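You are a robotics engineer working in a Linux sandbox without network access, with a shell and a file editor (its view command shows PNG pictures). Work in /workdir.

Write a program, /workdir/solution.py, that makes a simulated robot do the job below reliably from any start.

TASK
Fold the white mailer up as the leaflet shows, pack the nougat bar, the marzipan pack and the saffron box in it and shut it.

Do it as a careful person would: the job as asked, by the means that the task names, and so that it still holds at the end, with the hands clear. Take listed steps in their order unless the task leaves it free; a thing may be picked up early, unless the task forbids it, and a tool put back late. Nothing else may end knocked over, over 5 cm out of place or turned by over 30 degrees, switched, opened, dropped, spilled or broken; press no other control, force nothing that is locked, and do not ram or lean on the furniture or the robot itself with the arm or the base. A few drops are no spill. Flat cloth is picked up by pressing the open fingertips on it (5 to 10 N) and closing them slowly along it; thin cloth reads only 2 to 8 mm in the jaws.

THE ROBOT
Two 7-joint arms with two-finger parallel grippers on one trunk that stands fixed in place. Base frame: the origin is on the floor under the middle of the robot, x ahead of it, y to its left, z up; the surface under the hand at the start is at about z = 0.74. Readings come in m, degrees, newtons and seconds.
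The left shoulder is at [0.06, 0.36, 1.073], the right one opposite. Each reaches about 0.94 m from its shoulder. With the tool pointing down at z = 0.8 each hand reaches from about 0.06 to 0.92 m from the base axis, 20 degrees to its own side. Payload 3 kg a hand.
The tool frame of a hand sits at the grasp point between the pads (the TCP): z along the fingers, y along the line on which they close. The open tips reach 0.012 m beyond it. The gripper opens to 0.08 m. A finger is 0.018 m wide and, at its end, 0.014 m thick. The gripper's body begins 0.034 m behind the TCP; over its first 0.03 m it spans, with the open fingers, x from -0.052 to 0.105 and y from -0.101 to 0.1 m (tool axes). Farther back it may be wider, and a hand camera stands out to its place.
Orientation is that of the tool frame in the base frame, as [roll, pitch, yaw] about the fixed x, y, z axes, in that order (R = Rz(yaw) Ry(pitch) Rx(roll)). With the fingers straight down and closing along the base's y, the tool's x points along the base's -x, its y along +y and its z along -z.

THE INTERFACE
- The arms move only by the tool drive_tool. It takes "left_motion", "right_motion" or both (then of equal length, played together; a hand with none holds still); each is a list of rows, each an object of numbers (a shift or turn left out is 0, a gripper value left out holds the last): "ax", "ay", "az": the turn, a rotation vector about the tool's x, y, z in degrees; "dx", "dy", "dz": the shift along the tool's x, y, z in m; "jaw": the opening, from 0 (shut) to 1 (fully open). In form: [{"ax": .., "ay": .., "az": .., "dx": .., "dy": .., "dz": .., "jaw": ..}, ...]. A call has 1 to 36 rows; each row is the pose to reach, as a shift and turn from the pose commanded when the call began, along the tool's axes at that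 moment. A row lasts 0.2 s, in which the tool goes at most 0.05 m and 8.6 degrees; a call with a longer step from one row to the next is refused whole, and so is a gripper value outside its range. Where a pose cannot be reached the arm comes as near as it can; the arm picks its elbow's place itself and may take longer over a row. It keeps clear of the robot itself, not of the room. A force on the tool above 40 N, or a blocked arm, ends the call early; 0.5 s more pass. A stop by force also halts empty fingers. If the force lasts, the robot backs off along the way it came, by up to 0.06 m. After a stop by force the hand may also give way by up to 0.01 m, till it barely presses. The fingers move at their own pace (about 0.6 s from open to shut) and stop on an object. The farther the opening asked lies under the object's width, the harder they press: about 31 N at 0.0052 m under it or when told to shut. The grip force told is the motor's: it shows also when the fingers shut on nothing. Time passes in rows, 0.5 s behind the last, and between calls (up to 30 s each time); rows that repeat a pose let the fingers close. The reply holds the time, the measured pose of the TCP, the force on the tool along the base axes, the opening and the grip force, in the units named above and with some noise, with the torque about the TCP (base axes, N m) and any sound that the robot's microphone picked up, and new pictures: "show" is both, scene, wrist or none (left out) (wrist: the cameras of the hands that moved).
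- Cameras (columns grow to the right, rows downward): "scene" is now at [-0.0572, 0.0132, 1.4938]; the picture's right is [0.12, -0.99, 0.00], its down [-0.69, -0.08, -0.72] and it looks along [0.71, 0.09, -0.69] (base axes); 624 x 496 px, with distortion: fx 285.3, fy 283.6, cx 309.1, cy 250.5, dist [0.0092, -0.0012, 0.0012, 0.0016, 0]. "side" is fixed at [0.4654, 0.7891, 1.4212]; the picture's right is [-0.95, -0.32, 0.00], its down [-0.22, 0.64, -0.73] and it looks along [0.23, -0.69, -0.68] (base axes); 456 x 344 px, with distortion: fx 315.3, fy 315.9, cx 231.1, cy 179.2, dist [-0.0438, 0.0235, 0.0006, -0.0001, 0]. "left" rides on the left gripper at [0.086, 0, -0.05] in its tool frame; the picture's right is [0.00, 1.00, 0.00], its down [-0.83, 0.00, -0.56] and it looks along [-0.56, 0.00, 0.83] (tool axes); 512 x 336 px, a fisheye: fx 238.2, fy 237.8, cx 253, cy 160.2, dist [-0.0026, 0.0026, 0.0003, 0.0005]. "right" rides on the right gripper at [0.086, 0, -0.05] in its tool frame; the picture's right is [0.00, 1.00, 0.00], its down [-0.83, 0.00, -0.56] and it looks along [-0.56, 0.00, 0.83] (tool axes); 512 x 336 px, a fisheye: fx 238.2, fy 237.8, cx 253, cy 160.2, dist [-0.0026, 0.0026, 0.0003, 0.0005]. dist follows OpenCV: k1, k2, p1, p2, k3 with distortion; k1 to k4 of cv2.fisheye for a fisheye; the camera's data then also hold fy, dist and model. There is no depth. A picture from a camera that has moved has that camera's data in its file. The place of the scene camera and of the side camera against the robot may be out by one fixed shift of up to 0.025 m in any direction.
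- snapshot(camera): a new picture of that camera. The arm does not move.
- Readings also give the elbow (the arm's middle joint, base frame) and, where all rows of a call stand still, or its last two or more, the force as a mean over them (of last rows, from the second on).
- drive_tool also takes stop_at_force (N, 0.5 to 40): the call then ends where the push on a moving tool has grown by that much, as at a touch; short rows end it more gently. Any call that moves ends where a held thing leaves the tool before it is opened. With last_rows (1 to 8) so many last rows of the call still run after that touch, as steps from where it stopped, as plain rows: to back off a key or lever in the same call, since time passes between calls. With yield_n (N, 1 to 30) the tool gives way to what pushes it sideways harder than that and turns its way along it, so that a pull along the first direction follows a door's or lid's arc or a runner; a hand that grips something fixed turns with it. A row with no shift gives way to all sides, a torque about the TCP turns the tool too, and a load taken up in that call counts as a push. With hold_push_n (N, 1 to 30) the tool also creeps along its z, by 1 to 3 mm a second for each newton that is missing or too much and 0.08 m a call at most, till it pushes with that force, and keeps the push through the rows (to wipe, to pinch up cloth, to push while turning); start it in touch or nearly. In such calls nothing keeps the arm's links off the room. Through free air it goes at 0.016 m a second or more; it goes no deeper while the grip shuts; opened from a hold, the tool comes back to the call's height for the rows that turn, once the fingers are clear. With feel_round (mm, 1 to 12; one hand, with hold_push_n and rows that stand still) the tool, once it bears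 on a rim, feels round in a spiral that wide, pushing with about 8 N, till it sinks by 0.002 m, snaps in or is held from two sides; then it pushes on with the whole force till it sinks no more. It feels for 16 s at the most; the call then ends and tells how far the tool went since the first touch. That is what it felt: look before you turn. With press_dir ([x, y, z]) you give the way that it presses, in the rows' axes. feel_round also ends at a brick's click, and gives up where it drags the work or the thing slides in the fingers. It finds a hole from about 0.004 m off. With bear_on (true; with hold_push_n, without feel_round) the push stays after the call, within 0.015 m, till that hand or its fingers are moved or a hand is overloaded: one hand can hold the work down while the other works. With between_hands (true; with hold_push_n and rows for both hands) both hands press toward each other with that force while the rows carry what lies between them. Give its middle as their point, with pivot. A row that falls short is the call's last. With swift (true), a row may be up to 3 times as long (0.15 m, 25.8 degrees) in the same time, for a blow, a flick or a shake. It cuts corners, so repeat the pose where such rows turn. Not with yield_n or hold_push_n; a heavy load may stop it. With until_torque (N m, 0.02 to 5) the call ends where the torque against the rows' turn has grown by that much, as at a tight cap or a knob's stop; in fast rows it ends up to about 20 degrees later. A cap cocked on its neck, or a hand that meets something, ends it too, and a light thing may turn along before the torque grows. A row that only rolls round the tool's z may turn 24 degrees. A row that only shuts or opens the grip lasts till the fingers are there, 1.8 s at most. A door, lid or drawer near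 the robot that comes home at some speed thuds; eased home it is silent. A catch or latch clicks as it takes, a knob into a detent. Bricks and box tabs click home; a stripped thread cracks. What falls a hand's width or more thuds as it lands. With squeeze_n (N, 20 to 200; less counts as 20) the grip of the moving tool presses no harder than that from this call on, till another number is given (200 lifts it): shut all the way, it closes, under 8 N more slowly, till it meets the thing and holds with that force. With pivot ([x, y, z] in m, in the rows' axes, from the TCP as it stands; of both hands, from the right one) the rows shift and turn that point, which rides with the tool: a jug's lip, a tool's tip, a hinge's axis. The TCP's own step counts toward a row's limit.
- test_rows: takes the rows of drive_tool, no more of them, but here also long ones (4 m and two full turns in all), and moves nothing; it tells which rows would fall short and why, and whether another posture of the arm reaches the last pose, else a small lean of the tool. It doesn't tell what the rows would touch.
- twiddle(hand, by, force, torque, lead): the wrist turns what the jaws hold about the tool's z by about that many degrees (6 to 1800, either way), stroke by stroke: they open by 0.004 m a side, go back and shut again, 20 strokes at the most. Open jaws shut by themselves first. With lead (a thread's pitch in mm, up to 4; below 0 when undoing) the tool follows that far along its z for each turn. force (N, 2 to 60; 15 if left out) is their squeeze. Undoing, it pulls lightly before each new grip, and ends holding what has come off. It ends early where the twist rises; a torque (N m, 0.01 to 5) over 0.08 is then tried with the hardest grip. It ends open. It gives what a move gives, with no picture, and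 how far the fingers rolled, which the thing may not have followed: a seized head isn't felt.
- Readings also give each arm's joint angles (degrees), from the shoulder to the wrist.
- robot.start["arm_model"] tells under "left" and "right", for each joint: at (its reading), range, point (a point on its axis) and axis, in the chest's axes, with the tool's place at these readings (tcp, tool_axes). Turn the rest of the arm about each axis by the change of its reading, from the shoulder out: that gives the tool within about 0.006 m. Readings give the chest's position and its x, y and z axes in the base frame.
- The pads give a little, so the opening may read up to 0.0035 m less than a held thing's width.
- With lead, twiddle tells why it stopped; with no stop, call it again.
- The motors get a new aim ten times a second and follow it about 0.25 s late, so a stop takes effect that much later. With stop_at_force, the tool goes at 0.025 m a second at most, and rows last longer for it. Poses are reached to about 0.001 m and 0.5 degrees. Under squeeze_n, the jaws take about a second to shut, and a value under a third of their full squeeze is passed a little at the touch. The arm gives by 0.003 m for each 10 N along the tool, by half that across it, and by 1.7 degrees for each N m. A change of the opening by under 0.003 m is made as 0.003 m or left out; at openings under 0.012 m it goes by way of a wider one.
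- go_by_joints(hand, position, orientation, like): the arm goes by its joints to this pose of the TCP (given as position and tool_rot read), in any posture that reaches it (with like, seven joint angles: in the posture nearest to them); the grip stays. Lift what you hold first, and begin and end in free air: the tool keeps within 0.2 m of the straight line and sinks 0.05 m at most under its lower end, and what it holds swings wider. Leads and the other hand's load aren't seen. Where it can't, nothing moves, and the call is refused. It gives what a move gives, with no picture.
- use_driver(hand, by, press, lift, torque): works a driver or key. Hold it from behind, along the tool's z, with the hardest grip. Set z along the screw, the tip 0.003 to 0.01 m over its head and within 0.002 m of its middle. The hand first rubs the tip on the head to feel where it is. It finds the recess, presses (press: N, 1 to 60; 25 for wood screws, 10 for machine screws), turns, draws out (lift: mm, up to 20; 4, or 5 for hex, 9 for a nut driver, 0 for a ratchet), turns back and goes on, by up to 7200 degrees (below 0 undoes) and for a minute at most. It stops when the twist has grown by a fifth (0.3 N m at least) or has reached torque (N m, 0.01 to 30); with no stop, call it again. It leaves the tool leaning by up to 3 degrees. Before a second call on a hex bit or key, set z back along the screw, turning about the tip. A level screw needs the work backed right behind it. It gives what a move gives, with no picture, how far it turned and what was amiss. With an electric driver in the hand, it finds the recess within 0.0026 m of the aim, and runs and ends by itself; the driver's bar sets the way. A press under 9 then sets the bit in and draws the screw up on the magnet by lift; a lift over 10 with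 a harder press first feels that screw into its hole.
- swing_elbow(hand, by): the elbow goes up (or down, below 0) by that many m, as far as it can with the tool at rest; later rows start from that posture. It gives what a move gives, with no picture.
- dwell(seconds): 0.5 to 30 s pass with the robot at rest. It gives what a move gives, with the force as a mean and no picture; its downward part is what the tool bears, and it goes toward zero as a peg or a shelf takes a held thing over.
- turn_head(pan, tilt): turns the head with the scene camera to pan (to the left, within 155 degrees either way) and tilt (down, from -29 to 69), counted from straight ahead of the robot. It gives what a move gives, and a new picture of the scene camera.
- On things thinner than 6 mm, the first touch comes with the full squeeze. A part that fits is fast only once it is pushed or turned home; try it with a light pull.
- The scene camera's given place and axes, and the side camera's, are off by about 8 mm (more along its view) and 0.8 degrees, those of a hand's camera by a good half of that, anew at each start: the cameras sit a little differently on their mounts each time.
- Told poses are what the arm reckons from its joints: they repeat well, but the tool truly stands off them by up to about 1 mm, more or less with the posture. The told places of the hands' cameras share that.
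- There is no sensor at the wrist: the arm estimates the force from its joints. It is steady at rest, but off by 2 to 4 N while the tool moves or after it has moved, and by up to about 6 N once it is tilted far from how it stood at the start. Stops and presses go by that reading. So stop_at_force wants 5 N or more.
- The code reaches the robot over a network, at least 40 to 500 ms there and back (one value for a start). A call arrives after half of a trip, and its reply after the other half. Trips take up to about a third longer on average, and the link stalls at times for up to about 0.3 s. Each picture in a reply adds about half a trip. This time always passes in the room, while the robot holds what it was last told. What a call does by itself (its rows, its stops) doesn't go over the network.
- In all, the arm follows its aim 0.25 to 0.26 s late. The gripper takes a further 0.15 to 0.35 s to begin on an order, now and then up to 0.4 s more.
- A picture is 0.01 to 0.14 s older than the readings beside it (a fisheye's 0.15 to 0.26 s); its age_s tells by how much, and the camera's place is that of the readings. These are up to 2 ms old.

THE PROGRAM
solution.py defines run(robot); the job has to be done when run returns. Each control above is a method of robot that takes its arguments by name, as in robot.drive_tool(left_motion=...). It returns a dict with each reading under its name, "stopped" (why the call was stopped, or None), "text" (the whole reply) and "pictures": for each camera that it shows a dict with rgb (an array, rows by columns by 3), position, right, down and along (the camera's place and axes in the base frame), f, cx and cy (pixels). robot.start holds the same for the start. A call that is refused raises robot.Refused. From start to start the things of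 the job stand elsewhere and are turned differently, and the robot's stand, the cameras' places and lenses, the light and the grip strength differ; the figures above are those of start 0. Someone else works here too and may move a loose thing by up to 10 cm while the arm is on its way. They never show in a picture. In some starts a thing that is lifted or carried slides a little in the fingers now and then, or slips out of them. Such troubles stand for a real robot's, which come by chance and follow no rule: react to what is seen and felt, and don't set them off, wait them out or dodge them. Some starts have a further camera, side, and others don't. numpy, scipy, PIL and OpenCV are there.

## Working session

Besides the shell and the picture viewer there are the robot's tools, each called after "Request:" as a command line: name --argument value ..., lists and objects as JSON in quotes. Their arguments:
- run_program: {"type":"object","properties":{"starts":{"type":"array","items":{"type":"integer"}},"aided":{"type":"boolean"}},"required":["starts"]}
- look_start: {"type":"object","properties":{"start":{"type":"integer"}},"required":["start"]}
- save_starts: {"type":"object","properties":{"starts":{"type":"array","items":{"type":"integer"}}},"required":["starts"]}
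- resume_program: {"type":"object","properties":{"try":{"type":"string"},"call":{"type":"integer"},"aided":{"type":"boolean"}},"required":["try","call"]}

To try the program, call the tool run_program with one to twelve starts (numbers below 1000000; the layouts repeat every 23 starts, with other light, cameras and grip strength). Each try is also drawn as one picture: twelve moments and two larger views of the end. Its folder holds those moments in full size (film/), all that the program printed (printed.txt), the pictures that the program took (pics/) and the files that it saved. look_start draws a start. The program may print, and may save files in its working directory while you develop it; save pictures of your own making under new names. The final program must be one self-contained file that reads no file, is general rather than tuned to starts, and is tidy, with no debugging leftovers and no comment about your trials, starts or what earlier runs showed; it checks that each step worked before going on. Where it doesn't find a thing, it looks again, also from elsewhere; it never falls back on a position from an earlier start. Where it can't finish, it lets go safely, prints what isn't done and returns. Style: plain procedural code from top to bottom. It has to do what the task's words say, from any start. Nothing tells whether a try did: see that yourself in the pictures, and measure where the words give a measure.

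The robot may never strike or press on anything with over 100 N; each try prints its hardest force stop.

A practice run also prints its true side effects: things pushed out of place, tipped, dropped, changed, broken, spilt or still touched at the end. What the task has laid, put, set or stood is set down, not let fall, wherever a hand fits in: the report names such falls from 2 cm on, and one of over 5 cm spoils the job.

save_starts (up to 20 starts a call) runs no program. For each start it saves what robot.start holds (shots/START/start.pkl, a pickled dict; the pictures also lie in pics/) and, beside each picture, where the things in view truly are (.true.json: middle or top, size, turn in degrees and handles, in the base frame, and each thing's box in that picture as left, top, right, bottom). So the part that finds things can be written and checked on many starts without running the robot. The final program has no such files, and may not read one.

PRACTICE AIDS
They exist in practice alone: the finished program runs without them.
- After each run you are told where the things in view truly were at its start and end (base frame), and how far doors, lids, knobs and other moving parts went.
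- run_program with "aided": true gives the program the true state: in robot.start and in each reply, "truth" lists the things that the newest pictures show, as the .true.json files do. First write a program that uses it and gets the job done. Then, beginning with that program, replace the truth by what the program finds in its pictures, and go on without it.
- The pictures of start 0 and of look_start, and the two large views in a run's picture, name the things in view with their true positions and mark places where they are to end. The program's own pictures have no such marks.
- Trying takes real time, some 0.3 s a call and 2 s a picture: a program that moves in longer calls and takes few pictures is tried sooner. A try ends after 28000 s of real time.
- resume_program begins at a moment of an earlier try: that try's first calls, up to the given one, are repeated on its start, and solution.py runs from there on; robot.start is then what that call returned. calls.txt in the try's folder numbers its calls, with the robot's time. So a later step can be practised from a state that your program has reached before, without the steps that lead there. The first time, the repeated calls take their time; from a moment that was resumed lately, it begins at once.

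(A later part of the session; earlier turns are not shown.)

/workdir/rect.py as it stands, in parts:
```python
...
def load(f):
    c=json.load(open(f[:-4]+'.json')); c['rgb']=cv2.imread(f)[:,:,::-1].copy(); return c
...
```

```bash
cd /workdir && for f in t038.py t041.py t042.py t043.py t045.py k2.py; do echo "#### $f"; cat $f; done
```

```text
#### t038.py
def run(robot):
    init(robot); B=S['box']=flat(S['tfloor'])
    s=-1 if heading(B)<-100 else 1
    h,g=HANDS[s],HANDS[-s]; U=40*s; cam=90-90*s; w=60; V=170
    def E(v,z,lean=2.9,w=w,d=0): return B@tool((U,v,z),cam,lean,-90,(0,s*w/2,-d))
    def H(z,du=0): return B@tool((U-s*du,V,z),90+90*s,30,90+90*s)
    swing(g,H(150,80),jaw={g:0}); swing(h,E(-133,120),jaw={h:w}); B=S['box']=flat(truth(h)[0])
    move({h:E(-133,10),g:H(40)}); move({h:E(-133,-0.3)},step=4); move({h:E(-121.5,-0.3)},step=3)
    move({g:H(14)}); move({g:H(0.5),h:E(-121.5,-2.5)},step=3)
    move({h:E(-116,-2.5)},step=1.5)
    def A(a,push=7.5):
        r=180-push-2*(a/37)**2; return E(56.5-r*cos(a),r*sin(a))
    move({h:[A(a) for a in np.r_[np.arange(-0.3,10,0.7),np.arange(11,39,1.3)]]}); st('top',h)
    move({h:[A(38,-12),E(-150,90)]},jaw={h:w}); move({h:E(-135,40,30,80)},jaw={h:80}); st('rest',h)
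    move({h:E(-135,9.5,30,80)},step=10); t=move({h:E(-106,9.5,30,80)},stop_at_force=6); st('under %s'%t,h)
    G=E(-86,102,50,0,20)
    move({h:G},step=8); st('up',h)
    grip(h,0,squeeze_n=40); st('pinched',h)
    F=panel_frames(*truth(h+' scene')); D=inv(F['front'])@measured(h); print(D)
    move({g:H(60)}); move({g:H(250,200)}); st('free',h+' scene')
    F=panel_frames(*truth(h+' scene')); D=inv(F['front'])@measured(h); print(D)
    GA=tool((D[0,3],D[1,3],1.5),cam,90,-90)
    def P(a,z=-1): return B@shift(0,0,z)@crease('front',a)@GA
    move({h:P(55,15)},step=15); move({h:P(55)},step=5); st('down',h+' scene')
    move({h:[P(a) for a in range(60,126,5)]}); st('fold',h+' scene')
    move({h:[P(a) for a in range(120,64,-5)]}); st('back',h+' scene')
    F=panel_frames(*truth(h+' scene')); D=inv(F['front'])@measured(h); print(D)
#### t041.py
def run(robot):
    init(robot); h,g='right','left'
    GA=tool((41.5,-97.1,1.5),0,90,-90); GB=shift(-105,193,1.5)@tool((0,0,0),-135,90,135)
    B=S['box']=level((570,80),-20)
    def FR(hh,e,F,b,L):
        A={n:0 for n in CREASES}; A.update(front=F,back=b,lid=L); return panel_frames(B@shift(0,0,hh)@turn(X,e,(0,-56.5,1.5)),A)
    def W(t,z): return B@tool((-105-.707*t,191.5+.707*t,z),-135,30,135,(0,40,0))
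    move({h:FR(-1,0,60,0,0)['front']@GA})
    swing(g,W(45,90),jaw={g:80}); move({g:W(45,25)}); move({g:W(45,9.5)},step=5); move({g:W(22,9.5)},step=5); st('under',g)
    K0=(0,20,80,25,0); G=FR(*K0)['wing',-1]@GB
    move({g:G},step=10,twist=4); st('around','scene left'); grip(g,0,squeeze_n=40); st('pinched','left scene')
    print(inv(GB)@inv(panel_frames(*truth('scene'))['wing',-1])@measured(g))
    def go(*ks):
        Fs=[FR(*k) for k in ks]; move({h:[F['front']@GA for F in Fs],g:[F['wing',-1]@GB for F in Fs]},step=15,twist=5)
    def lin(a,b,n): return [np.array(a)+(np.array(b)-np.array(a))*(i+1)/n for i in range(n)]
    K=[K0,(0,0,64,70,-15),(0,0,64,110,-55),(0,0,64,135,-75),(0,0,64,145,-85),(0,0,64,152,-90),(0,0,64,85,-43)]
    for a,b in zip(K,K[1:]):
        go(*lin(a,b,int(abs(a[3]-b[3])/5)+1)); st(str(b),'scene side left')
    grip(g,30); move({g:S[g]@shift(0,0,-70)}); st('free','scene left')
#### t042.py
def run(robot):
    init(robot); h,g='right','left'; s=-1
    B=S['box']=level((573,80),-20)
    def P(a,u=68,tilt=15,up=0,z=-1,roll=0):
        return B@shift(0,0,z)@turn(Y,roll,(s*98.2,0,0))@crease('front',a)@shift(u,-99-up,1.5)@turn(Z,tilt)@tool((0,0,0),0,90,-90)
    move({g:S[g]@shift(0,0,-60)},jaw={g:0}); resync()
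    grip(h,20); move({h:P(65,z=0)},step=10); grip(h,0,squeeze_n=40); move({h:[P(a) for a in range(70,91,5)]}); st('hold')
    def K(o,v,z,cam,lean): return B@tool((s*o,v,z),cam,lean,cam)
    k0=K(146,94,22,180,33)
    swing(g,K(220,94,170,180,33)); move({g:k0@shift(0,0,-50)}); move({g:k0},step=10); st('k0','left scene')
    for i,k in enumerate([(142,52,22,180,33),(128,34,24,195,30),(112,20,28,235,15),(90,14,28,270,0),(72,31,28,270,0),(72,42,28,270,0)]):
        move({g:K(*k)},step=8,twist=6); st('k%d'%(i+1),'left scene')
    move({g:[K(75,20,28,270,0),K(75,15,90,270,0)]},step=10); st('kfree','left scene')
    move({g:[K(140,-40,110,230,10),K(135,-80,90,180,20)]}); move({g:K(135,-80,34,180,20)},step=10)
    for i,k in enumerate([(133,-45),(112,-28),(88,-22),(68,-26)]):
        move({g:K(*k,34,180,20)},step=8); st('f%d'%(i+1),'left scene')
    move({g:[K(70,-18,34,180,20),K(70,-15,90,180,20)]},step=10); move({g:K(200,0,170,180,20)}); st('ffree','left scene')
#### t043.py
def run(robot):
    init(robot); h,g='right','left'; s=-1
    B=S['box']=level((573,80),-20)
    def P(a,u=68,tilt=15,up=0,z=-1,roll=0):
        return B@shift(0,0,z)@turn(Y,roll,(s*98.2,0,0))@crease('front',a)@shift(u,-99-up,1.5)@turn(Z,tilt)@tool((0,0,0),0,90,-90)
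    move({g:B@tool((-200,250,300),180)})
    move({h:[P(90,roll=s*r,z=0) for r in range(5,61,5)]}); st('roll','scene right')
    move({h:[P(90,roll=s*r,z=0) for r in range(55,-1,-5)]+[P(90)]}); st('back','scene right')
    p0=truth('scene')[1]['outer',s]
    def C(p,lean=20,d=18,dr=0): return B@tool((s*(98.2+138*cos(p)+dr),0,1.5+138*sin(p)),270,lean,180,(0,-14,-d))
    swing(g,shift(0,0,80)@C(p0,dr=20)); move({g:C(p0,dr=20)},step=10)
    move({g:[C(p) for p in np.linspace(p0,55,6)]},step=10); st('55','left scene')
    move({g:[C(p,15) for p in np.linspace(60,90,6)]},step=10); st('90','left scene')
    def D(o,z,w=50,lean=15): return B@tool((s*o,0,z),270,lean,180,(0,-w/2-7,0))
    move({g:D(107,118)},jaw={g:50}); st('open','left scene')
    for ps in([105,120,135],[150,165,180]):
        move({g:[D(95+50*cos(p)+7*sin(p)**2*0,71+50*sin(p)) for p in ps]},step=10); st(str(ps[-1]),'left scene')
    move({g:D(56,50,lean=8)},step=8); st('down','left scene')
    move({g:B@tool((s*88,0,45),270)},jaw={g:35},step=4); st('35','left scene')
    move({g:B@tool((s*92,0,29),270)},jaw={g:25},step=4); st('25','left scene')
    move({g:B@tool((s*94,0,27),270)},jaw={g:15},step=4); st('15','left scene')
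    grip(g,0,squeeze_n=25); print(S['reply']['text'][-200:]); st('shut','left scene')
    grip(g,40); st('open','left scene')
#### t045.py
def run(robot):
    init(robot); h,g='right','left'; s=-1
    B=S['box']=level((572,80),-20)
    def P(a,u=68,tilt=15,r=42,z=-1,roll=0,e=0):
        return B@shift(0,0,z)@turn(Y,roll,(s*98.2,0,0))@crease('front',a)@shift(u,-56.5-r,1.5)@turn(Z,tilt)@tool((0,0,0),0,90,-90)
    def H(z): return B@tool((40,160,z),90,15,90)
    swing(g,H(120),jaw={g:0}); move({h:P(90,40,0,41),g:H(25)}); move({g:H(1)},step=4)
    def Q(a,lean,w,r=41): return B@tool(apply(crease('front',a),(40,-56.5-r,0))-Z,0,lean,90,(0,w/2,0))
    grip(h,34); move({h:[Q(80,0,34,55)]+[Q(a,0,34,55) for a in range(90,131,5)]},step=8); st('130',h)
    for a in (140,145,150,154):
        move({h:Q(a,0,34,55)},step=2); st(str(a),h)
    move({h:[Q(a,0,34,55) for a in(140,130,120,110,100)]+[shift(0,0,25)@Q(85,0,34,55)]},step=8); move({g:H(100)}); st('rel',h+' scene')
    robot.dwell(seconds=10); st('10s',h+' scene')
    B=S['box']=flat(S['tfloor']); a=S['tangles']['front']
    move({h:P(a,r=80)}); move({h:P(a,z=0)},step=10); grip(h,0,squeeze_n=40); move({h:P(80)}); st('regrip')
    GB=shift(-105,193,1.5)@tool((0,0,0),-135,90,135)
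    def FR(e,b,L):
        A={n:0 for n in CREASES}; A.update(back=b,lid=L); return panel_frames(B@turn(X,e,(0,-56.5,1.5)),A)
    def W(t,z): return B@tool((-105-.707*t,191.5+.707*t,z),-135,30,135,(0,40,0))
    swing(g,W(45,90),jaw={g:80}); move({g:W(45,25)}); move({g:W(45,9.5)},step=5); move({g:W(22,9.5)},step=5)
    K0=(22,18,3); move({g:FR(*K0)['wing',-1]@GB},step=10,twist=4); grip(g,0,squeeze_n=40); st('pinched','left scene')
    GB=inv(panel_frames(*truth('scene'))['wing',-1])@measured(g)
    def lin(a,b,n): return [np.array(a)+(np.array(b)-np.array(a))*(i+1)/n for i in range(n)]
    K=[K0,(0,60,-10),(0,105,-55),(0,132,-88),(0,70,-43)]
    for a,b in zip(K,K[1:]):
        move({g:[FR(*k)['wing',-1]@GB for k in lin(a,b,int(abs(a[1]-b[1])/5)+1)]},step=15,twist=5); st(str(b),'scene left')
    grip(g,30); move({g:S[g]@shift(0,0,-70)}); move({g:S[g]@shift(0,0,-60)},jaw={g:0}); move({h:P(90)}); st('free','scene left')
    def K(o,v,z,cam,lean): return B@tool((s*o,v,z),cam,lean,cam)
    k0=K(146,94,22,180,33)
    swing(g,K(220,94,170,180,33)); move({g:k0@shift(0,0,-50)}); move({g:k0},step=10)
    move({g:[K(*k) for k in [(142,52,22,180,33),(128,34,24,195,30),(112,20,28,235,15),(90,14,28,270,0),(72,31,28,270,0),(70,44,28,270,0)]]},step=8,twist=6); st('k','left scene')
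    move({g:[K(75,20,28,270,0),K(75,15,90,270,0)]},step=10)
    move({g:[K(140,-40,110,230,10),K(135,-80,90,180,20)]}); move({g:K(135,-80,34,180,20)},step=10)
    move({g:[K(*k,34,180,20) for k in [(133,-45),(112,-28),(88,-22),(68,-26)]]},step=8)
    move({g:[K(70,-18,34,180,20),K(70,-15,90,180,20)]},step=10); move({g:[K(200,0,170,180,20),B@tool((-60,300,260),90)]}); st('ears','left scene')
    move({h:[P(90,roll=s*r,z=0) for r in list(range(5,61,5))+list(range(55,-1,-5))]+[P(90)]}); st('rolled','scene right left')
#### k2.py
import numpy as np, ik
exec(open('lib.py').read())
def wr(h,T):
    n=-T[:3,2]; r=T[:3,3]+222*n-np.array([60,360 if h=='left' else -360,1073]); a=r@n
    return np.hypot(a,np.sqrt(r@r-a*a)-88)
def chain(h,Ts,q=None,show=True):
    q=np.array(q if q is not None else ik.M[h]['at'],float); p,R=ik.fk(h,q); A=np.eye(4); A[:3,:3]=R; A[:3,3]=p*1000; A=A@shift(0,0,12); worst=0
    for T in Ts:
        n=int(max(np.linalg.norm(T[:3,3]-A[:3,3])/80,np.linalg.norm(rotvec(inv(A)@T))/15))+1
        for i in range(n):
            P=between(A,T,(i+1)/n)@shift(0,0,-12); q,e=ik.ik(h,(P[:3,3]/1000,P[:3,:3]),q,20 if i<n-1 else 40)
        A=T; worst=max(worst,e)
        if show: print(h,np.round(q).astype(int),'err %.1f reach %.0f'%(e,wr(h,T)),'wrist',np.round(ik.fk(h,q,True)[2][4],2),'cam az %.0f'%heading(T))
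    return q,worst
if __name__=='__main__':
  GA=tool((41,-97,1.5),0,90,-90)
  GB=shift(-105,193,1.5)@tool((0,0,0),-135,90,135); print(np.round(GB,2))
  for yaw in(-45,-20):
    B=level((530,80),yaw); PA=[];PB=[]
    for hh,e,F,b,L in((70,28,54,6,-2),(30,14,60,70,-20),(0,0,60,110,-55),(0,0,60,150,-90),(0,0,60,85,-43)):
        A={n:0 for n in CREASES}; A.update(front=F,back=b,lid=L); Fr=panel_frames(B@shift(0,0,hh)@turn(X,e,(0,-56.5,1.5)),A)
        PA.append(Fr['front']@GA); PB.append(Fr['wing',-1]@GB)
    chain('right',PA); chain('left',[tool((450,400,1000),90)]+PB)
```

View /workdir/start0/pics/000_scene.png

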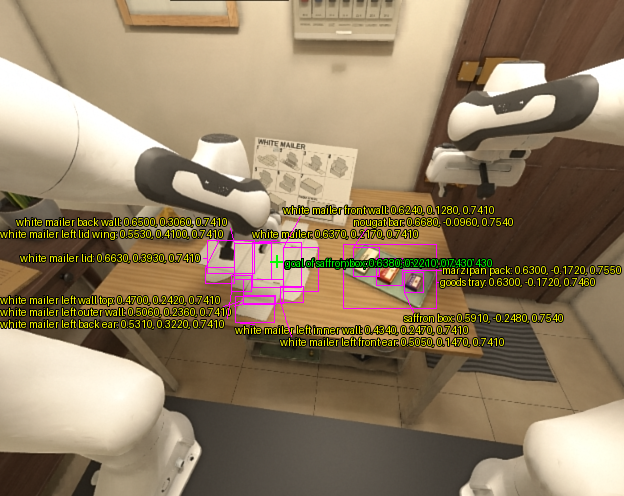

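```bash
cd /workdir && ls && cat runs/045_start2/printed.txt && cat runs/043_start2/printed.txt && cat runs/041_start2/printed.txt && cat runs/042_start2/printed.txt && cat runs/039_start2/printed.txt; ls runs/045_start2; python -c "
import json;d=json.load(open('shots/2/pics/000_scene.true.json'))
for t in (d if isinstance(d,list) else d.get('things',d)): print(t)
" | cut -c1-420
```

```text
base.py
dev.py
geo.py
ik.py
k1.py
k2.py
lay.py
lib.py
m.png
m2.png
m_left.png
m_scene.png
mk
mont.py
pics
rect.py
runs
shots
solution.py
start0
summ.py
t.py
t038.py
t041.py
t042.py
t043.py
t045.py
top.py
130 l[ 41 160   5] F[-3  5 10] w0 r[40 -8 42] F[-1 -8  4] w35 box [ 1  4 11] [-11   0   0] | FW=135 BW=11
140 l[ 41 162   6] F[-2  8  9] w0 r[41 -2 36] F[  0 -13   5] w36 box [2 6 6] [-6  0  0] | FW=139 BW=6 lFE=-5 rFE=-5
145 l[ 41 163   6] F[-1  8  8] w0 r[42  0 32] F[ -1 -14   5] w37 box [2 6 4] [-4  0  0] | FW=141 BW=4 lFE=-9 rFE=-9
150 l[ 41 163   6] F[-1  7  9] w0 r[42  3 28] F[  1 -12   5] w36 box [2 9 1] [-1  0  0] | FW=143 lFE=-12 rFE=-12
154 l[ 41 163   6] F[-1  6  9] w0 r[41  5 26] F[  1 -13   7] w36 box [ 2 11  0] [0 0 0] | FW=144 lFE=-15 rFE=-15
rel l[ 40 158 100] F[ 0  0 -2] w0 r[ 40 -46  77] F[1 0 0] w34 box [ 1 10  5] [-5  0  0] | FW=82 BW=5 lFE=-2 rFE=-2
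10s l[ 40 158 100] F[ 0  0 -2] w0 r[ 40 -46  77] F[1 0 0] w34 box [ 1 10  5] [-5  0  0] | FW=82 BW=5 lFE=-2 rFE=-2
regrip l[ 38 149 100] F[-1  2 -1] w0 r[ 67 -64  39] F[ 1 -1  0] w3 box [ 0 -2  4] [-4  0  0] | FW=76 BW=5 rFE=-2
pinched l[-106  150  134] F[ 3  3 -2] w0 r[ 68 -64  40] F[ 0 -1  0] w3 box [ 0 -2  4] [-4  0  0] | FW=76 BW=5 lFE=-2 rFE=-2
(0, 60, -10) l[-106    7  165] F[0 3 1] w0 r[ 68 -64  40] F[0 0 0] w3 box [ 0 -2  4] [-4  0  0] | FW=76 BW=6 lFE=-2 rFE=-2
(0, 105, -55) l[-106  -45  171] F[0 3 0] w0 r[ 68 -64  40] F[1 0 0] w3 box [ 0 -2  4] [-4  0  0] | FW=76 BW=6 lFE=-2 rFE=-2
(0, 132, -88) l[-107  -61  165] F[1 1 0] w0 r[ 68 -64  40] F[0 0 0] w3 box [ 0 -2  4] [-4  0  0] | FW=76 BW=6 lFE=-2 rFE=-2
(0, 70, -43) l[-106   43  194] F[1 1 0] w0 r[ 68 -64  40] F[ 0 -1  0] w3 box [ 0 -2  4] [-4  0  0] | FW=76 BW=6 lFE=-2 rFE=-2
free l[-197   74  282] F[ 0  1 -1] w0 r[ 68 -57  40] F[ 0 -1  0] w3 box [0 0 4] [-4  0  0] | FW=86 BW=6 lFE=-2 rFE=-2
k l[-71  43  27] F[1 0 0] w0 r[ 68 -57  40] F[ 0 -1  0] w3 box [2 0 5] [ 0 -3  0] | FW=90 BW=6 lFE=-2 lBE=2 lO=3 rFE=-2
ears l[-60 300 260] F[ 0  0 -1] w0 r[ 68 -57  40] F[ 0 -1  0] w3 box [2 0 4] [-1 -2  0] | FW=89 BW=6 lFE=83 lBE=2 lO=2 rFE=-2
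rolled l[-60 299 260] F[-2  2  0] w0 r[ 68 -57  41] F[-1 -1  3] w3 box [-5  0 18] [0 7 0] | FW=90 BW=7 lFE=83 lO=9 rFE=-3 rO=3 rT=3
roll l[-200  249  301] F[-1  1 -2] w0 r[-52 -56 166] F[1 0 0] w3 box [-53   2  85] [ -2 -57  -1] | FW=87 BW=56 lFE=85 lO=56
back l[-200  249  301] F[ 0  1 -1] w0 r[ 69 -56  43] F[ 0 -1  2] w3 box [-2  0  5] [0 3 0] | FW=90 BW=56 lFE=82 lBE=77 lO=22 rO=2
55 l[-185   -1   94] F[-3  2  0] w0 r[ 69 -56  43] F[0 0 1] w3 box [-2  1  4] [-1  2  0] | FW=89 BW=56 lFE=86 lBE=77 lO=50 lT=6 lI=5 rO=2
90 l[-107    0  119] F[-1 -1  0] w0 r[ 69 -56  43] F[ 0 -1  0] w3 box [-1  1  4] [-1  2  0] | FW=89 BW=57 lFE=89 lBE=87 lO=86 lT=7 lI=6 rO=2
open l[-138    0  110] F[-2  2  0] w50 r[ 69 -56  43] F[1 0 1] w3 box [-2  1  4] [-1  2  0] | FW=89 BW=57 lFE=89 lBE=87 lO=85 lT=5 lI=4 rO=2
135 l[-90   0  99] F[-2  0  0] w50 r[ 69 -56  43] F[ 3 -2  1] w3 box [-1  1  4] [-1  2  0] | FW=89 BW=57 lFE=90 lBE=93 lO=90 lT=41 lI=12 rO=2
180 l[-76   0  65] F[-2  1  4] w50 r[ 69 -57  42] F[ 1  0 -2] w3 box [1 0 1] [-1  0  0] | FW=89 BW=57 lFE=90 lBE=95 lO=90 lT=51 lI=44
down l[-86   0  49] F[ 1 -1  8] w50 r[ 68 -56  42] F[-1  0 -3] w3 box [0 1 0] [0 0 0] | FW=90 BW=57 lFE=90 lBE=90 lO=89 lT=30 lI=94
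35 l[-85  -1  50] F[ 4 -1  6] w38 r[ 66 -56  41] F[-4  0 -2] w3 box [-2  1  0] [0 0 0] | FW=90 BW=57 lFE=89 lBE=88 lO=88 lT=26 lI=103
Traceback (most recent call last):
  File "solution.py", line 246, in run
    move({g:B@tool((s*92,0,29),270)},jaw={g:25},step=4); st('25','left scene')
    ~~~~^^^^^^^^^^^^^^^^^^^^^^^^^^^^^^^^^^^^^^^^^^^^^^^
  File "solution.py", line 164, in move
    raise Trouble(short[0] if short else reply['stopped'])
<run_path>.Trouble: stopped in row 5 (left hand): the force on the tool passed its limit at 44 N (the readings are from after the stop); the commanded pose is now the measured one
under l[-97 182  29] F[0 2 0] w80 r[ 42 -77  37] F[ 0 -2  8] w3 box [3 1 0] [0 0 0] | FW=59 BW=9
around l[-105  147  136] F[ 0  1 -3] w80 r[ 42 -77  37] F[ 0 -1  7] w3 box [ 4 -1 17] [18  0  0] | FW=77 BW=14 lW=2 rO=2
pinched l[-106  146  136] F[1 0 0] w3 r[ 42 -77  37] F[-1 -2  7] w3 box [ 3 -3 23] [24  0  0] | FW=83 BW=16 L=4 rO=2
[[ 1.  -0.  -0.   7.3]
 [ 0.   1.   0.   0. ]
 [ 0.  -0.   1.  -0.4]
 [ 0.   0.   0.   1. ]]
(0, 0, 64, 70, -15) l[-107  123  122] F[-1  8  1] w3 r[ 43 -76  38] F[ 1 -5  7] w3 box [ 4 -1  4] [4 0 0] | FW=68 BW=55 L=-2
(0, 0, 64, 110, -55) l[-108   77  123] F[-4  8  4] w3 r[ 43 -76  39] F[ 1 -8 10] w3 box [ 3 -2  0] [0 0 1] | FW=65 BW=99 L=-41
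(0, 0, 64, 135, -75) l[-108   45  110] F[-2  3  6] w3 r[ 43 -76  38] F[ 2 -7 10] w3 box [ 3 -2  0] [0 0 1] | FW=65 BW=127 L=-67
(0, 0, 64, 145, -85) l[-107   37  102] F[-3  4 10] w3 r[ 43 -76  38] F[ 1 -6  8] w3 box [ 3 -2  0] [0 0 1] | FW=65 BW=137 L=-78 lBE=-2
(0, 0, 64, 152, -90) l[-107   33   99] F[-3  8 19] w3 r[ 43 -76  38] F[ 2 -6  8] w3 box [ 3 -2  0] [0 0 1] | FW=65 BW=142 L=-81 lBE=-9 lW=-2
(0, 0, 64, 85, -43) l[-107  114  114] F[-1  1 -2] w3 r[ 43 -74  38] F[ 0 -3  5] w3 box [3 1 1] [1 0 0] | FW=65 BW=81 L=-40
free l[-155  151  147] F[2 0 1] w30 r[ 42 -74  38] F[ 0 -2  4] w3 box [3 1 0] [0 0 0] | FW=64 BW=66 L=-38
hold l[-200  181  176] F[ 0  1 -1] w0 r[ 68 -56  42] F[ 0 -1  1] w3 box [1 1 0] [0 0 0] | FW=90 BW=63 L=-38
k0 l[-146   95   22] F[2 2 0] w0 r[ 68 -56  42] F[ 0 -1  1] w3 box [1 2 0] [0 0 0] | FW=90 BW=63
k1 l[-141   53   22] F[2 3 0] w0 r[ 68 -56  42] F[ 1 -2  0] w3 box [-1  0  0] [0 0 0] | FW=90 lBE=29
k2 l[-127   34   24] F[1 0 1] w0 r[ 68 -56  42] F[ 0 -1  0] w3 box [0 0 0] [0 0 0] | FW=90 lBE=63
k3 l[-112   21   29] F[-2  0  0] w0 r[ 68 -56  42] F[1 0 0] w3 box [1 2 0] [ 0  0 -1] | FW=90 BW=72 lBE=90
k4 l[-89  15  29] F[-1  1 -1] w0 r[ 68 -56  42] F[ 1 -1  0] w3 box [1 2 0] [ 0  0 -1] | FW=90 BW=70 lBE=114
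k5 l[-72  31  28] F[-1 -1 -1] w0 r[ 68 -56  42] F[ 1 -1  0] w3 box [1 2 0] [ 0  0 -1] | FW=90 BW=60 L=-38 lBE=141
k6 l[-71  42  29] F[ 2 -1 -1] w0 r[ 68 -56  42] F[ 0 -1  0] w3 box [1 3 0] [ 0  0 -1] | FW=89 BW=50 L=-38 lBE=148
kfree l[-74  16  90] F[ 1  1 -1] w0 r[ 68 -56  42] F[ 0 -1  0] w3 box [1 2 0] [ 0  0 -1] | FW=90 BW=49 lBE=78
f1 l[-132  -45   35] F[ 0 -3  0] w0 r[ 67 -56  42] F[-1  1  1] w3 box [2 5 0] [ 0  0 -3] | FW=89 lFE=28 lBE=78
f2 l[-111  -28   34] F[-1 -2  0] w0 r[ 68 -56  42] F[0 0 2] w3 box [3 4 0] [ 0  0 -2] | FW=89 lFE=76 lBE=78
f3 l[-88 -21  34] F[-3  0 -2] w0 r[ 69 -56  42] F[ 1 -1  1] w3 box [2 2 0] [ 0  0 -1] | FW=89 BW=51 lFE=132 lBE=78
f4 l[-67 -24  35] F[-1  2  0] w0 r[ 68 -56  41] F[ 0 -2  0] w3 box [0 1 0] [0 0 0] | FW=90 BW=51 lFE=162 lBE=78
ffree l[-200    1  170] F[ 0  0 -2] w0 r[ 67 -56  42] F[ 2 -1  2] w3 box [0 1 0] [0 0 0] | FW=90 BW=52 lFE=83 lBE=78
fold l[-229  278  310] F[ 0  1 -1] w0 r[ 42 -33  35] F[ 2 -1  5] w3 box [2 0 0] [0 0 0] | FW=125 BW=10
back l[-229  278  310] F[ 0  1 -2] w0 r[ 41 -75  39] F[-2  1  4] w3 box [2 0 0] [0 0 0] | FW=65 BW=9
air l[-229  278  310] F[-2  1 -2] w0 r[ 42 -93  89] F[ 0  1 -1] w3 box [ 3  1 70] [2 0 0] | FW=28 BW=9
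pre l[-154  199  225] F[ 2  2 -1] w80 r[ 42 -93  88] F[ 0  1 -2] w3 box [ 3  1 70] [1 0 0] | FW=28 BW=9
around l[-105  157  199] F[0 2 0] w80 r[ 42 -93  88] F[ 0  2 -1] w3 box [ 3  1 70] [2 0 0] | FW=28 BW=9
pinched l[-105  157  199] F[1 2 0] w0 r[ 42 -93  88] F[ 0  2 -1] w3 box [ 3  1 70] [2 0 0] | FW=28 BW=9
(30, 14, 60, 70, -20) l[-105   90  189] F[ 1  2 -2] w0 r[ 42 -85  60] F[-1  0 -1] w3 box [ 3 -1 18] [-11   1   0] | FW=36 BW=9
(0, 0, 64, 110, -55) l[-105   73  122] F[0 1 1] w0 r[ 41 -75  38] F[ 0 -1  2] w3 box [3 1 0] [0 0 0] | FW=64 BW=9
(0, 0, 64, 135, -75) l[-105   44  109] F[0 1 1] w0 r[ 41 -75  38] F[0 0 2] w3 box [3 1 0] [0 0 0] | FW=64 BW=9
(0, 0, 64, 145, -85) l[-105   36  101] F[1 0 1] w0 r[ 41 -75  38] F[-1  0  3] w3 box [3 1 0] [0 0 0] | FW=64 BW=9
(0, 0, 64, 152, -90) l[-105   29   94] F[1 1 2] w0 r[ 41 -75  38] F[-1  0  2] w3 box [3 1 0] [0 0 0] | FW=64 BW=9
(0, 0, 64, 85, -43) l[-105  114  115] F[ 0 -1  0] w0 r[ 41 -75  38] F[-1 -1  3] w3 box [3 1 0] [0 0 0] | FW=64 BW=9
calls.txt
film
film.png
pics
printed.txt
solution.py
{'name': 'white mailer', 'centre': [0.589, 0.194, 0.741], 'size': [0.196, 0.113, 0.003], 'yaw': -89.0, 'tilt': 0, 'foot_top_z': [0.74, 0.743], 'box': [174, 236, 245, 272]}
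{'name': 'nougat bar', 'centre': [0.673, -0.262, 0.754], 'size': [0.12, 0.045, 0.017], 'yaw': -85.0, 'tilt': 0, 'foot_top_z': [0.746, 0.763], 'box': [337, 210, 378, 228]}
{'name': 'white mailer inside', 'top': [0.593, 0.194, 0.743], 'size': [0.152, 0.086], 'yaw': -89.0}
{'name': 'marzipan pack', 'centre': [0.588, -0.269, 0.755], 'size': [0.1, 0.05, 0.018], 'yaw': -85.0, 'tilt': 0, 'foot_top_z': [0.746, 0.764], 'box': [347, 228, 384, 248]}
{'name': 'saffron box', 'centre': [0.503, -0.277, 0.754], 'size': [0.06, 0.042, 0.017], 'yaw': -85.0, 'tilt': 0, 'foot_top_z': [0.746, 0.763], 'box': [362, 251, 387, 268]}
{'name': 'goods tray', 'centre': [0.588, -0.269, 0.746], 'size': [0.17, 0.27, 0.012], 'yaw': -85.0, 'tilt': 0, 'foot_top_z': [0.74, 0.752], 'box': [328, 206, 408, 279]}
{'name': 'white mailer front wall', 'centre': [0.5, 0.192, 0.741], 'moves': 'turns', 'axis': [-0.02, 1.0, 0.0], 'pivot': [0.533, 0.193, 0.741], 'now': 0.0, 'shut_open': [90.0, 0.0], 'box': [171, 265, 245, 292]}
{'name': 'white mailer right outer wall', 'centre': [0.592, 0.062, 0.741], 'moves': 'turns', 'axis': [-1.0, -0.02, 0.0], 'pivot': [0.592, 0.096, 0.741], 'now': -0.0, 'shut_open': [90.0, 0.0], 'box': [244, 234, 269, 265]}
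{'name': 'white mailer right front ear', 'centre': [0.503, 0.072, 0.741], 'handles': [[0.508, 0.053, 0.741]], 'moves': 'turns', 'axis': [-1.0, -0.02, 0.0], 'pivot': [0.501, 0.098, 0.741], 'now': -0.0, 'shut_open': [90.0, 0.0], 'box': [244, 263, 263, 283]}
{'name': 'white mailer back wall', 'centre': [0.68, 0.196, 0.741], 'moves': 'turns', 'axis': [0.02, -1.0, 0.0], 'pivot': [0.646, 0.196, 0.741], 'now': -0.0, 'shut_open': [90.0, 0.0], 'box': [180, 221, 243, 243]}
{'name': 'white mailer right wall top', 'centre': [0.593, 0.026, 0.741], 'moves': 'turns', 'axis': [-1.0, -0.02, 0.0], 'pivot': [0.593, 0.029, 0.741], 'now': 0.0, 'shut_open': [90.0, 0.0], 'box': [266, 235, 270, 262]}
{'name': 'white mailer right back ear', 'centre': [0.681, 0.076, 0.741], 'handles': [[0.677, 0.057, 0.741]], 'moves': 'turns', 'axis': [-1.0, -0.02, 0.0], 'pivot': [0.682, 0.101, 0.741], 'now': 0.0, 'shut_open': [90.0, 0.0], 'box': [243, 221, 260, 236]}
{'name': 'white mailer left outer wall', 'centre': [0.587, 0.326, 0.741], 'moves': 'turns', 'axis': [1.0, 0.02, 0.0], 'pivot': [0.587, 0.293, 0.741], 'now': -0.0, 'shut_open': [90.0, 0.0], 'box': [149, 243, 179, 275]}
{'name': 'white mailer left front ear', 'centre': [0.498, 0.313, 0.741], 'handles': [[0.502, 0.332, 0.741]], 'moves': 'turns', 'axis': [1.0, 0.02, 0.0], 'pivot': [0.497, 0.287, 0.741], 'now': -0.0, 'shut_open': [90.0, 0.0], 'box': [153, 273, 175, 292]}
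{'name': 'white mailer right inner wall', 'centre': [0.594, -0.011, 0.741], 'handles': [[0.594, -0.036, 0.741]], 'moves': 'turns', 'axis': [-1.0, -0.02, 0.0], 'pivot': [0.593, 0.022, 0.741], 'now': 0.0, 'shut_open': [90.0, 0.0], 'box': [268, 233, 293, 262]}
{'name': 'white mailer left back ear', 'centre': [0.676, 0.316, 0.741], 'handles': [[0.671, 0.336, 0.741]], 'moves': 'turns', 'axis': [1.0, 0.02, 0.0], 'pivot': [0.678, 0.291, 0.741], 'now': 0.0, 'shut_open': [90.0, 0.0], 'box': [162, 227, 182, 243]}
```

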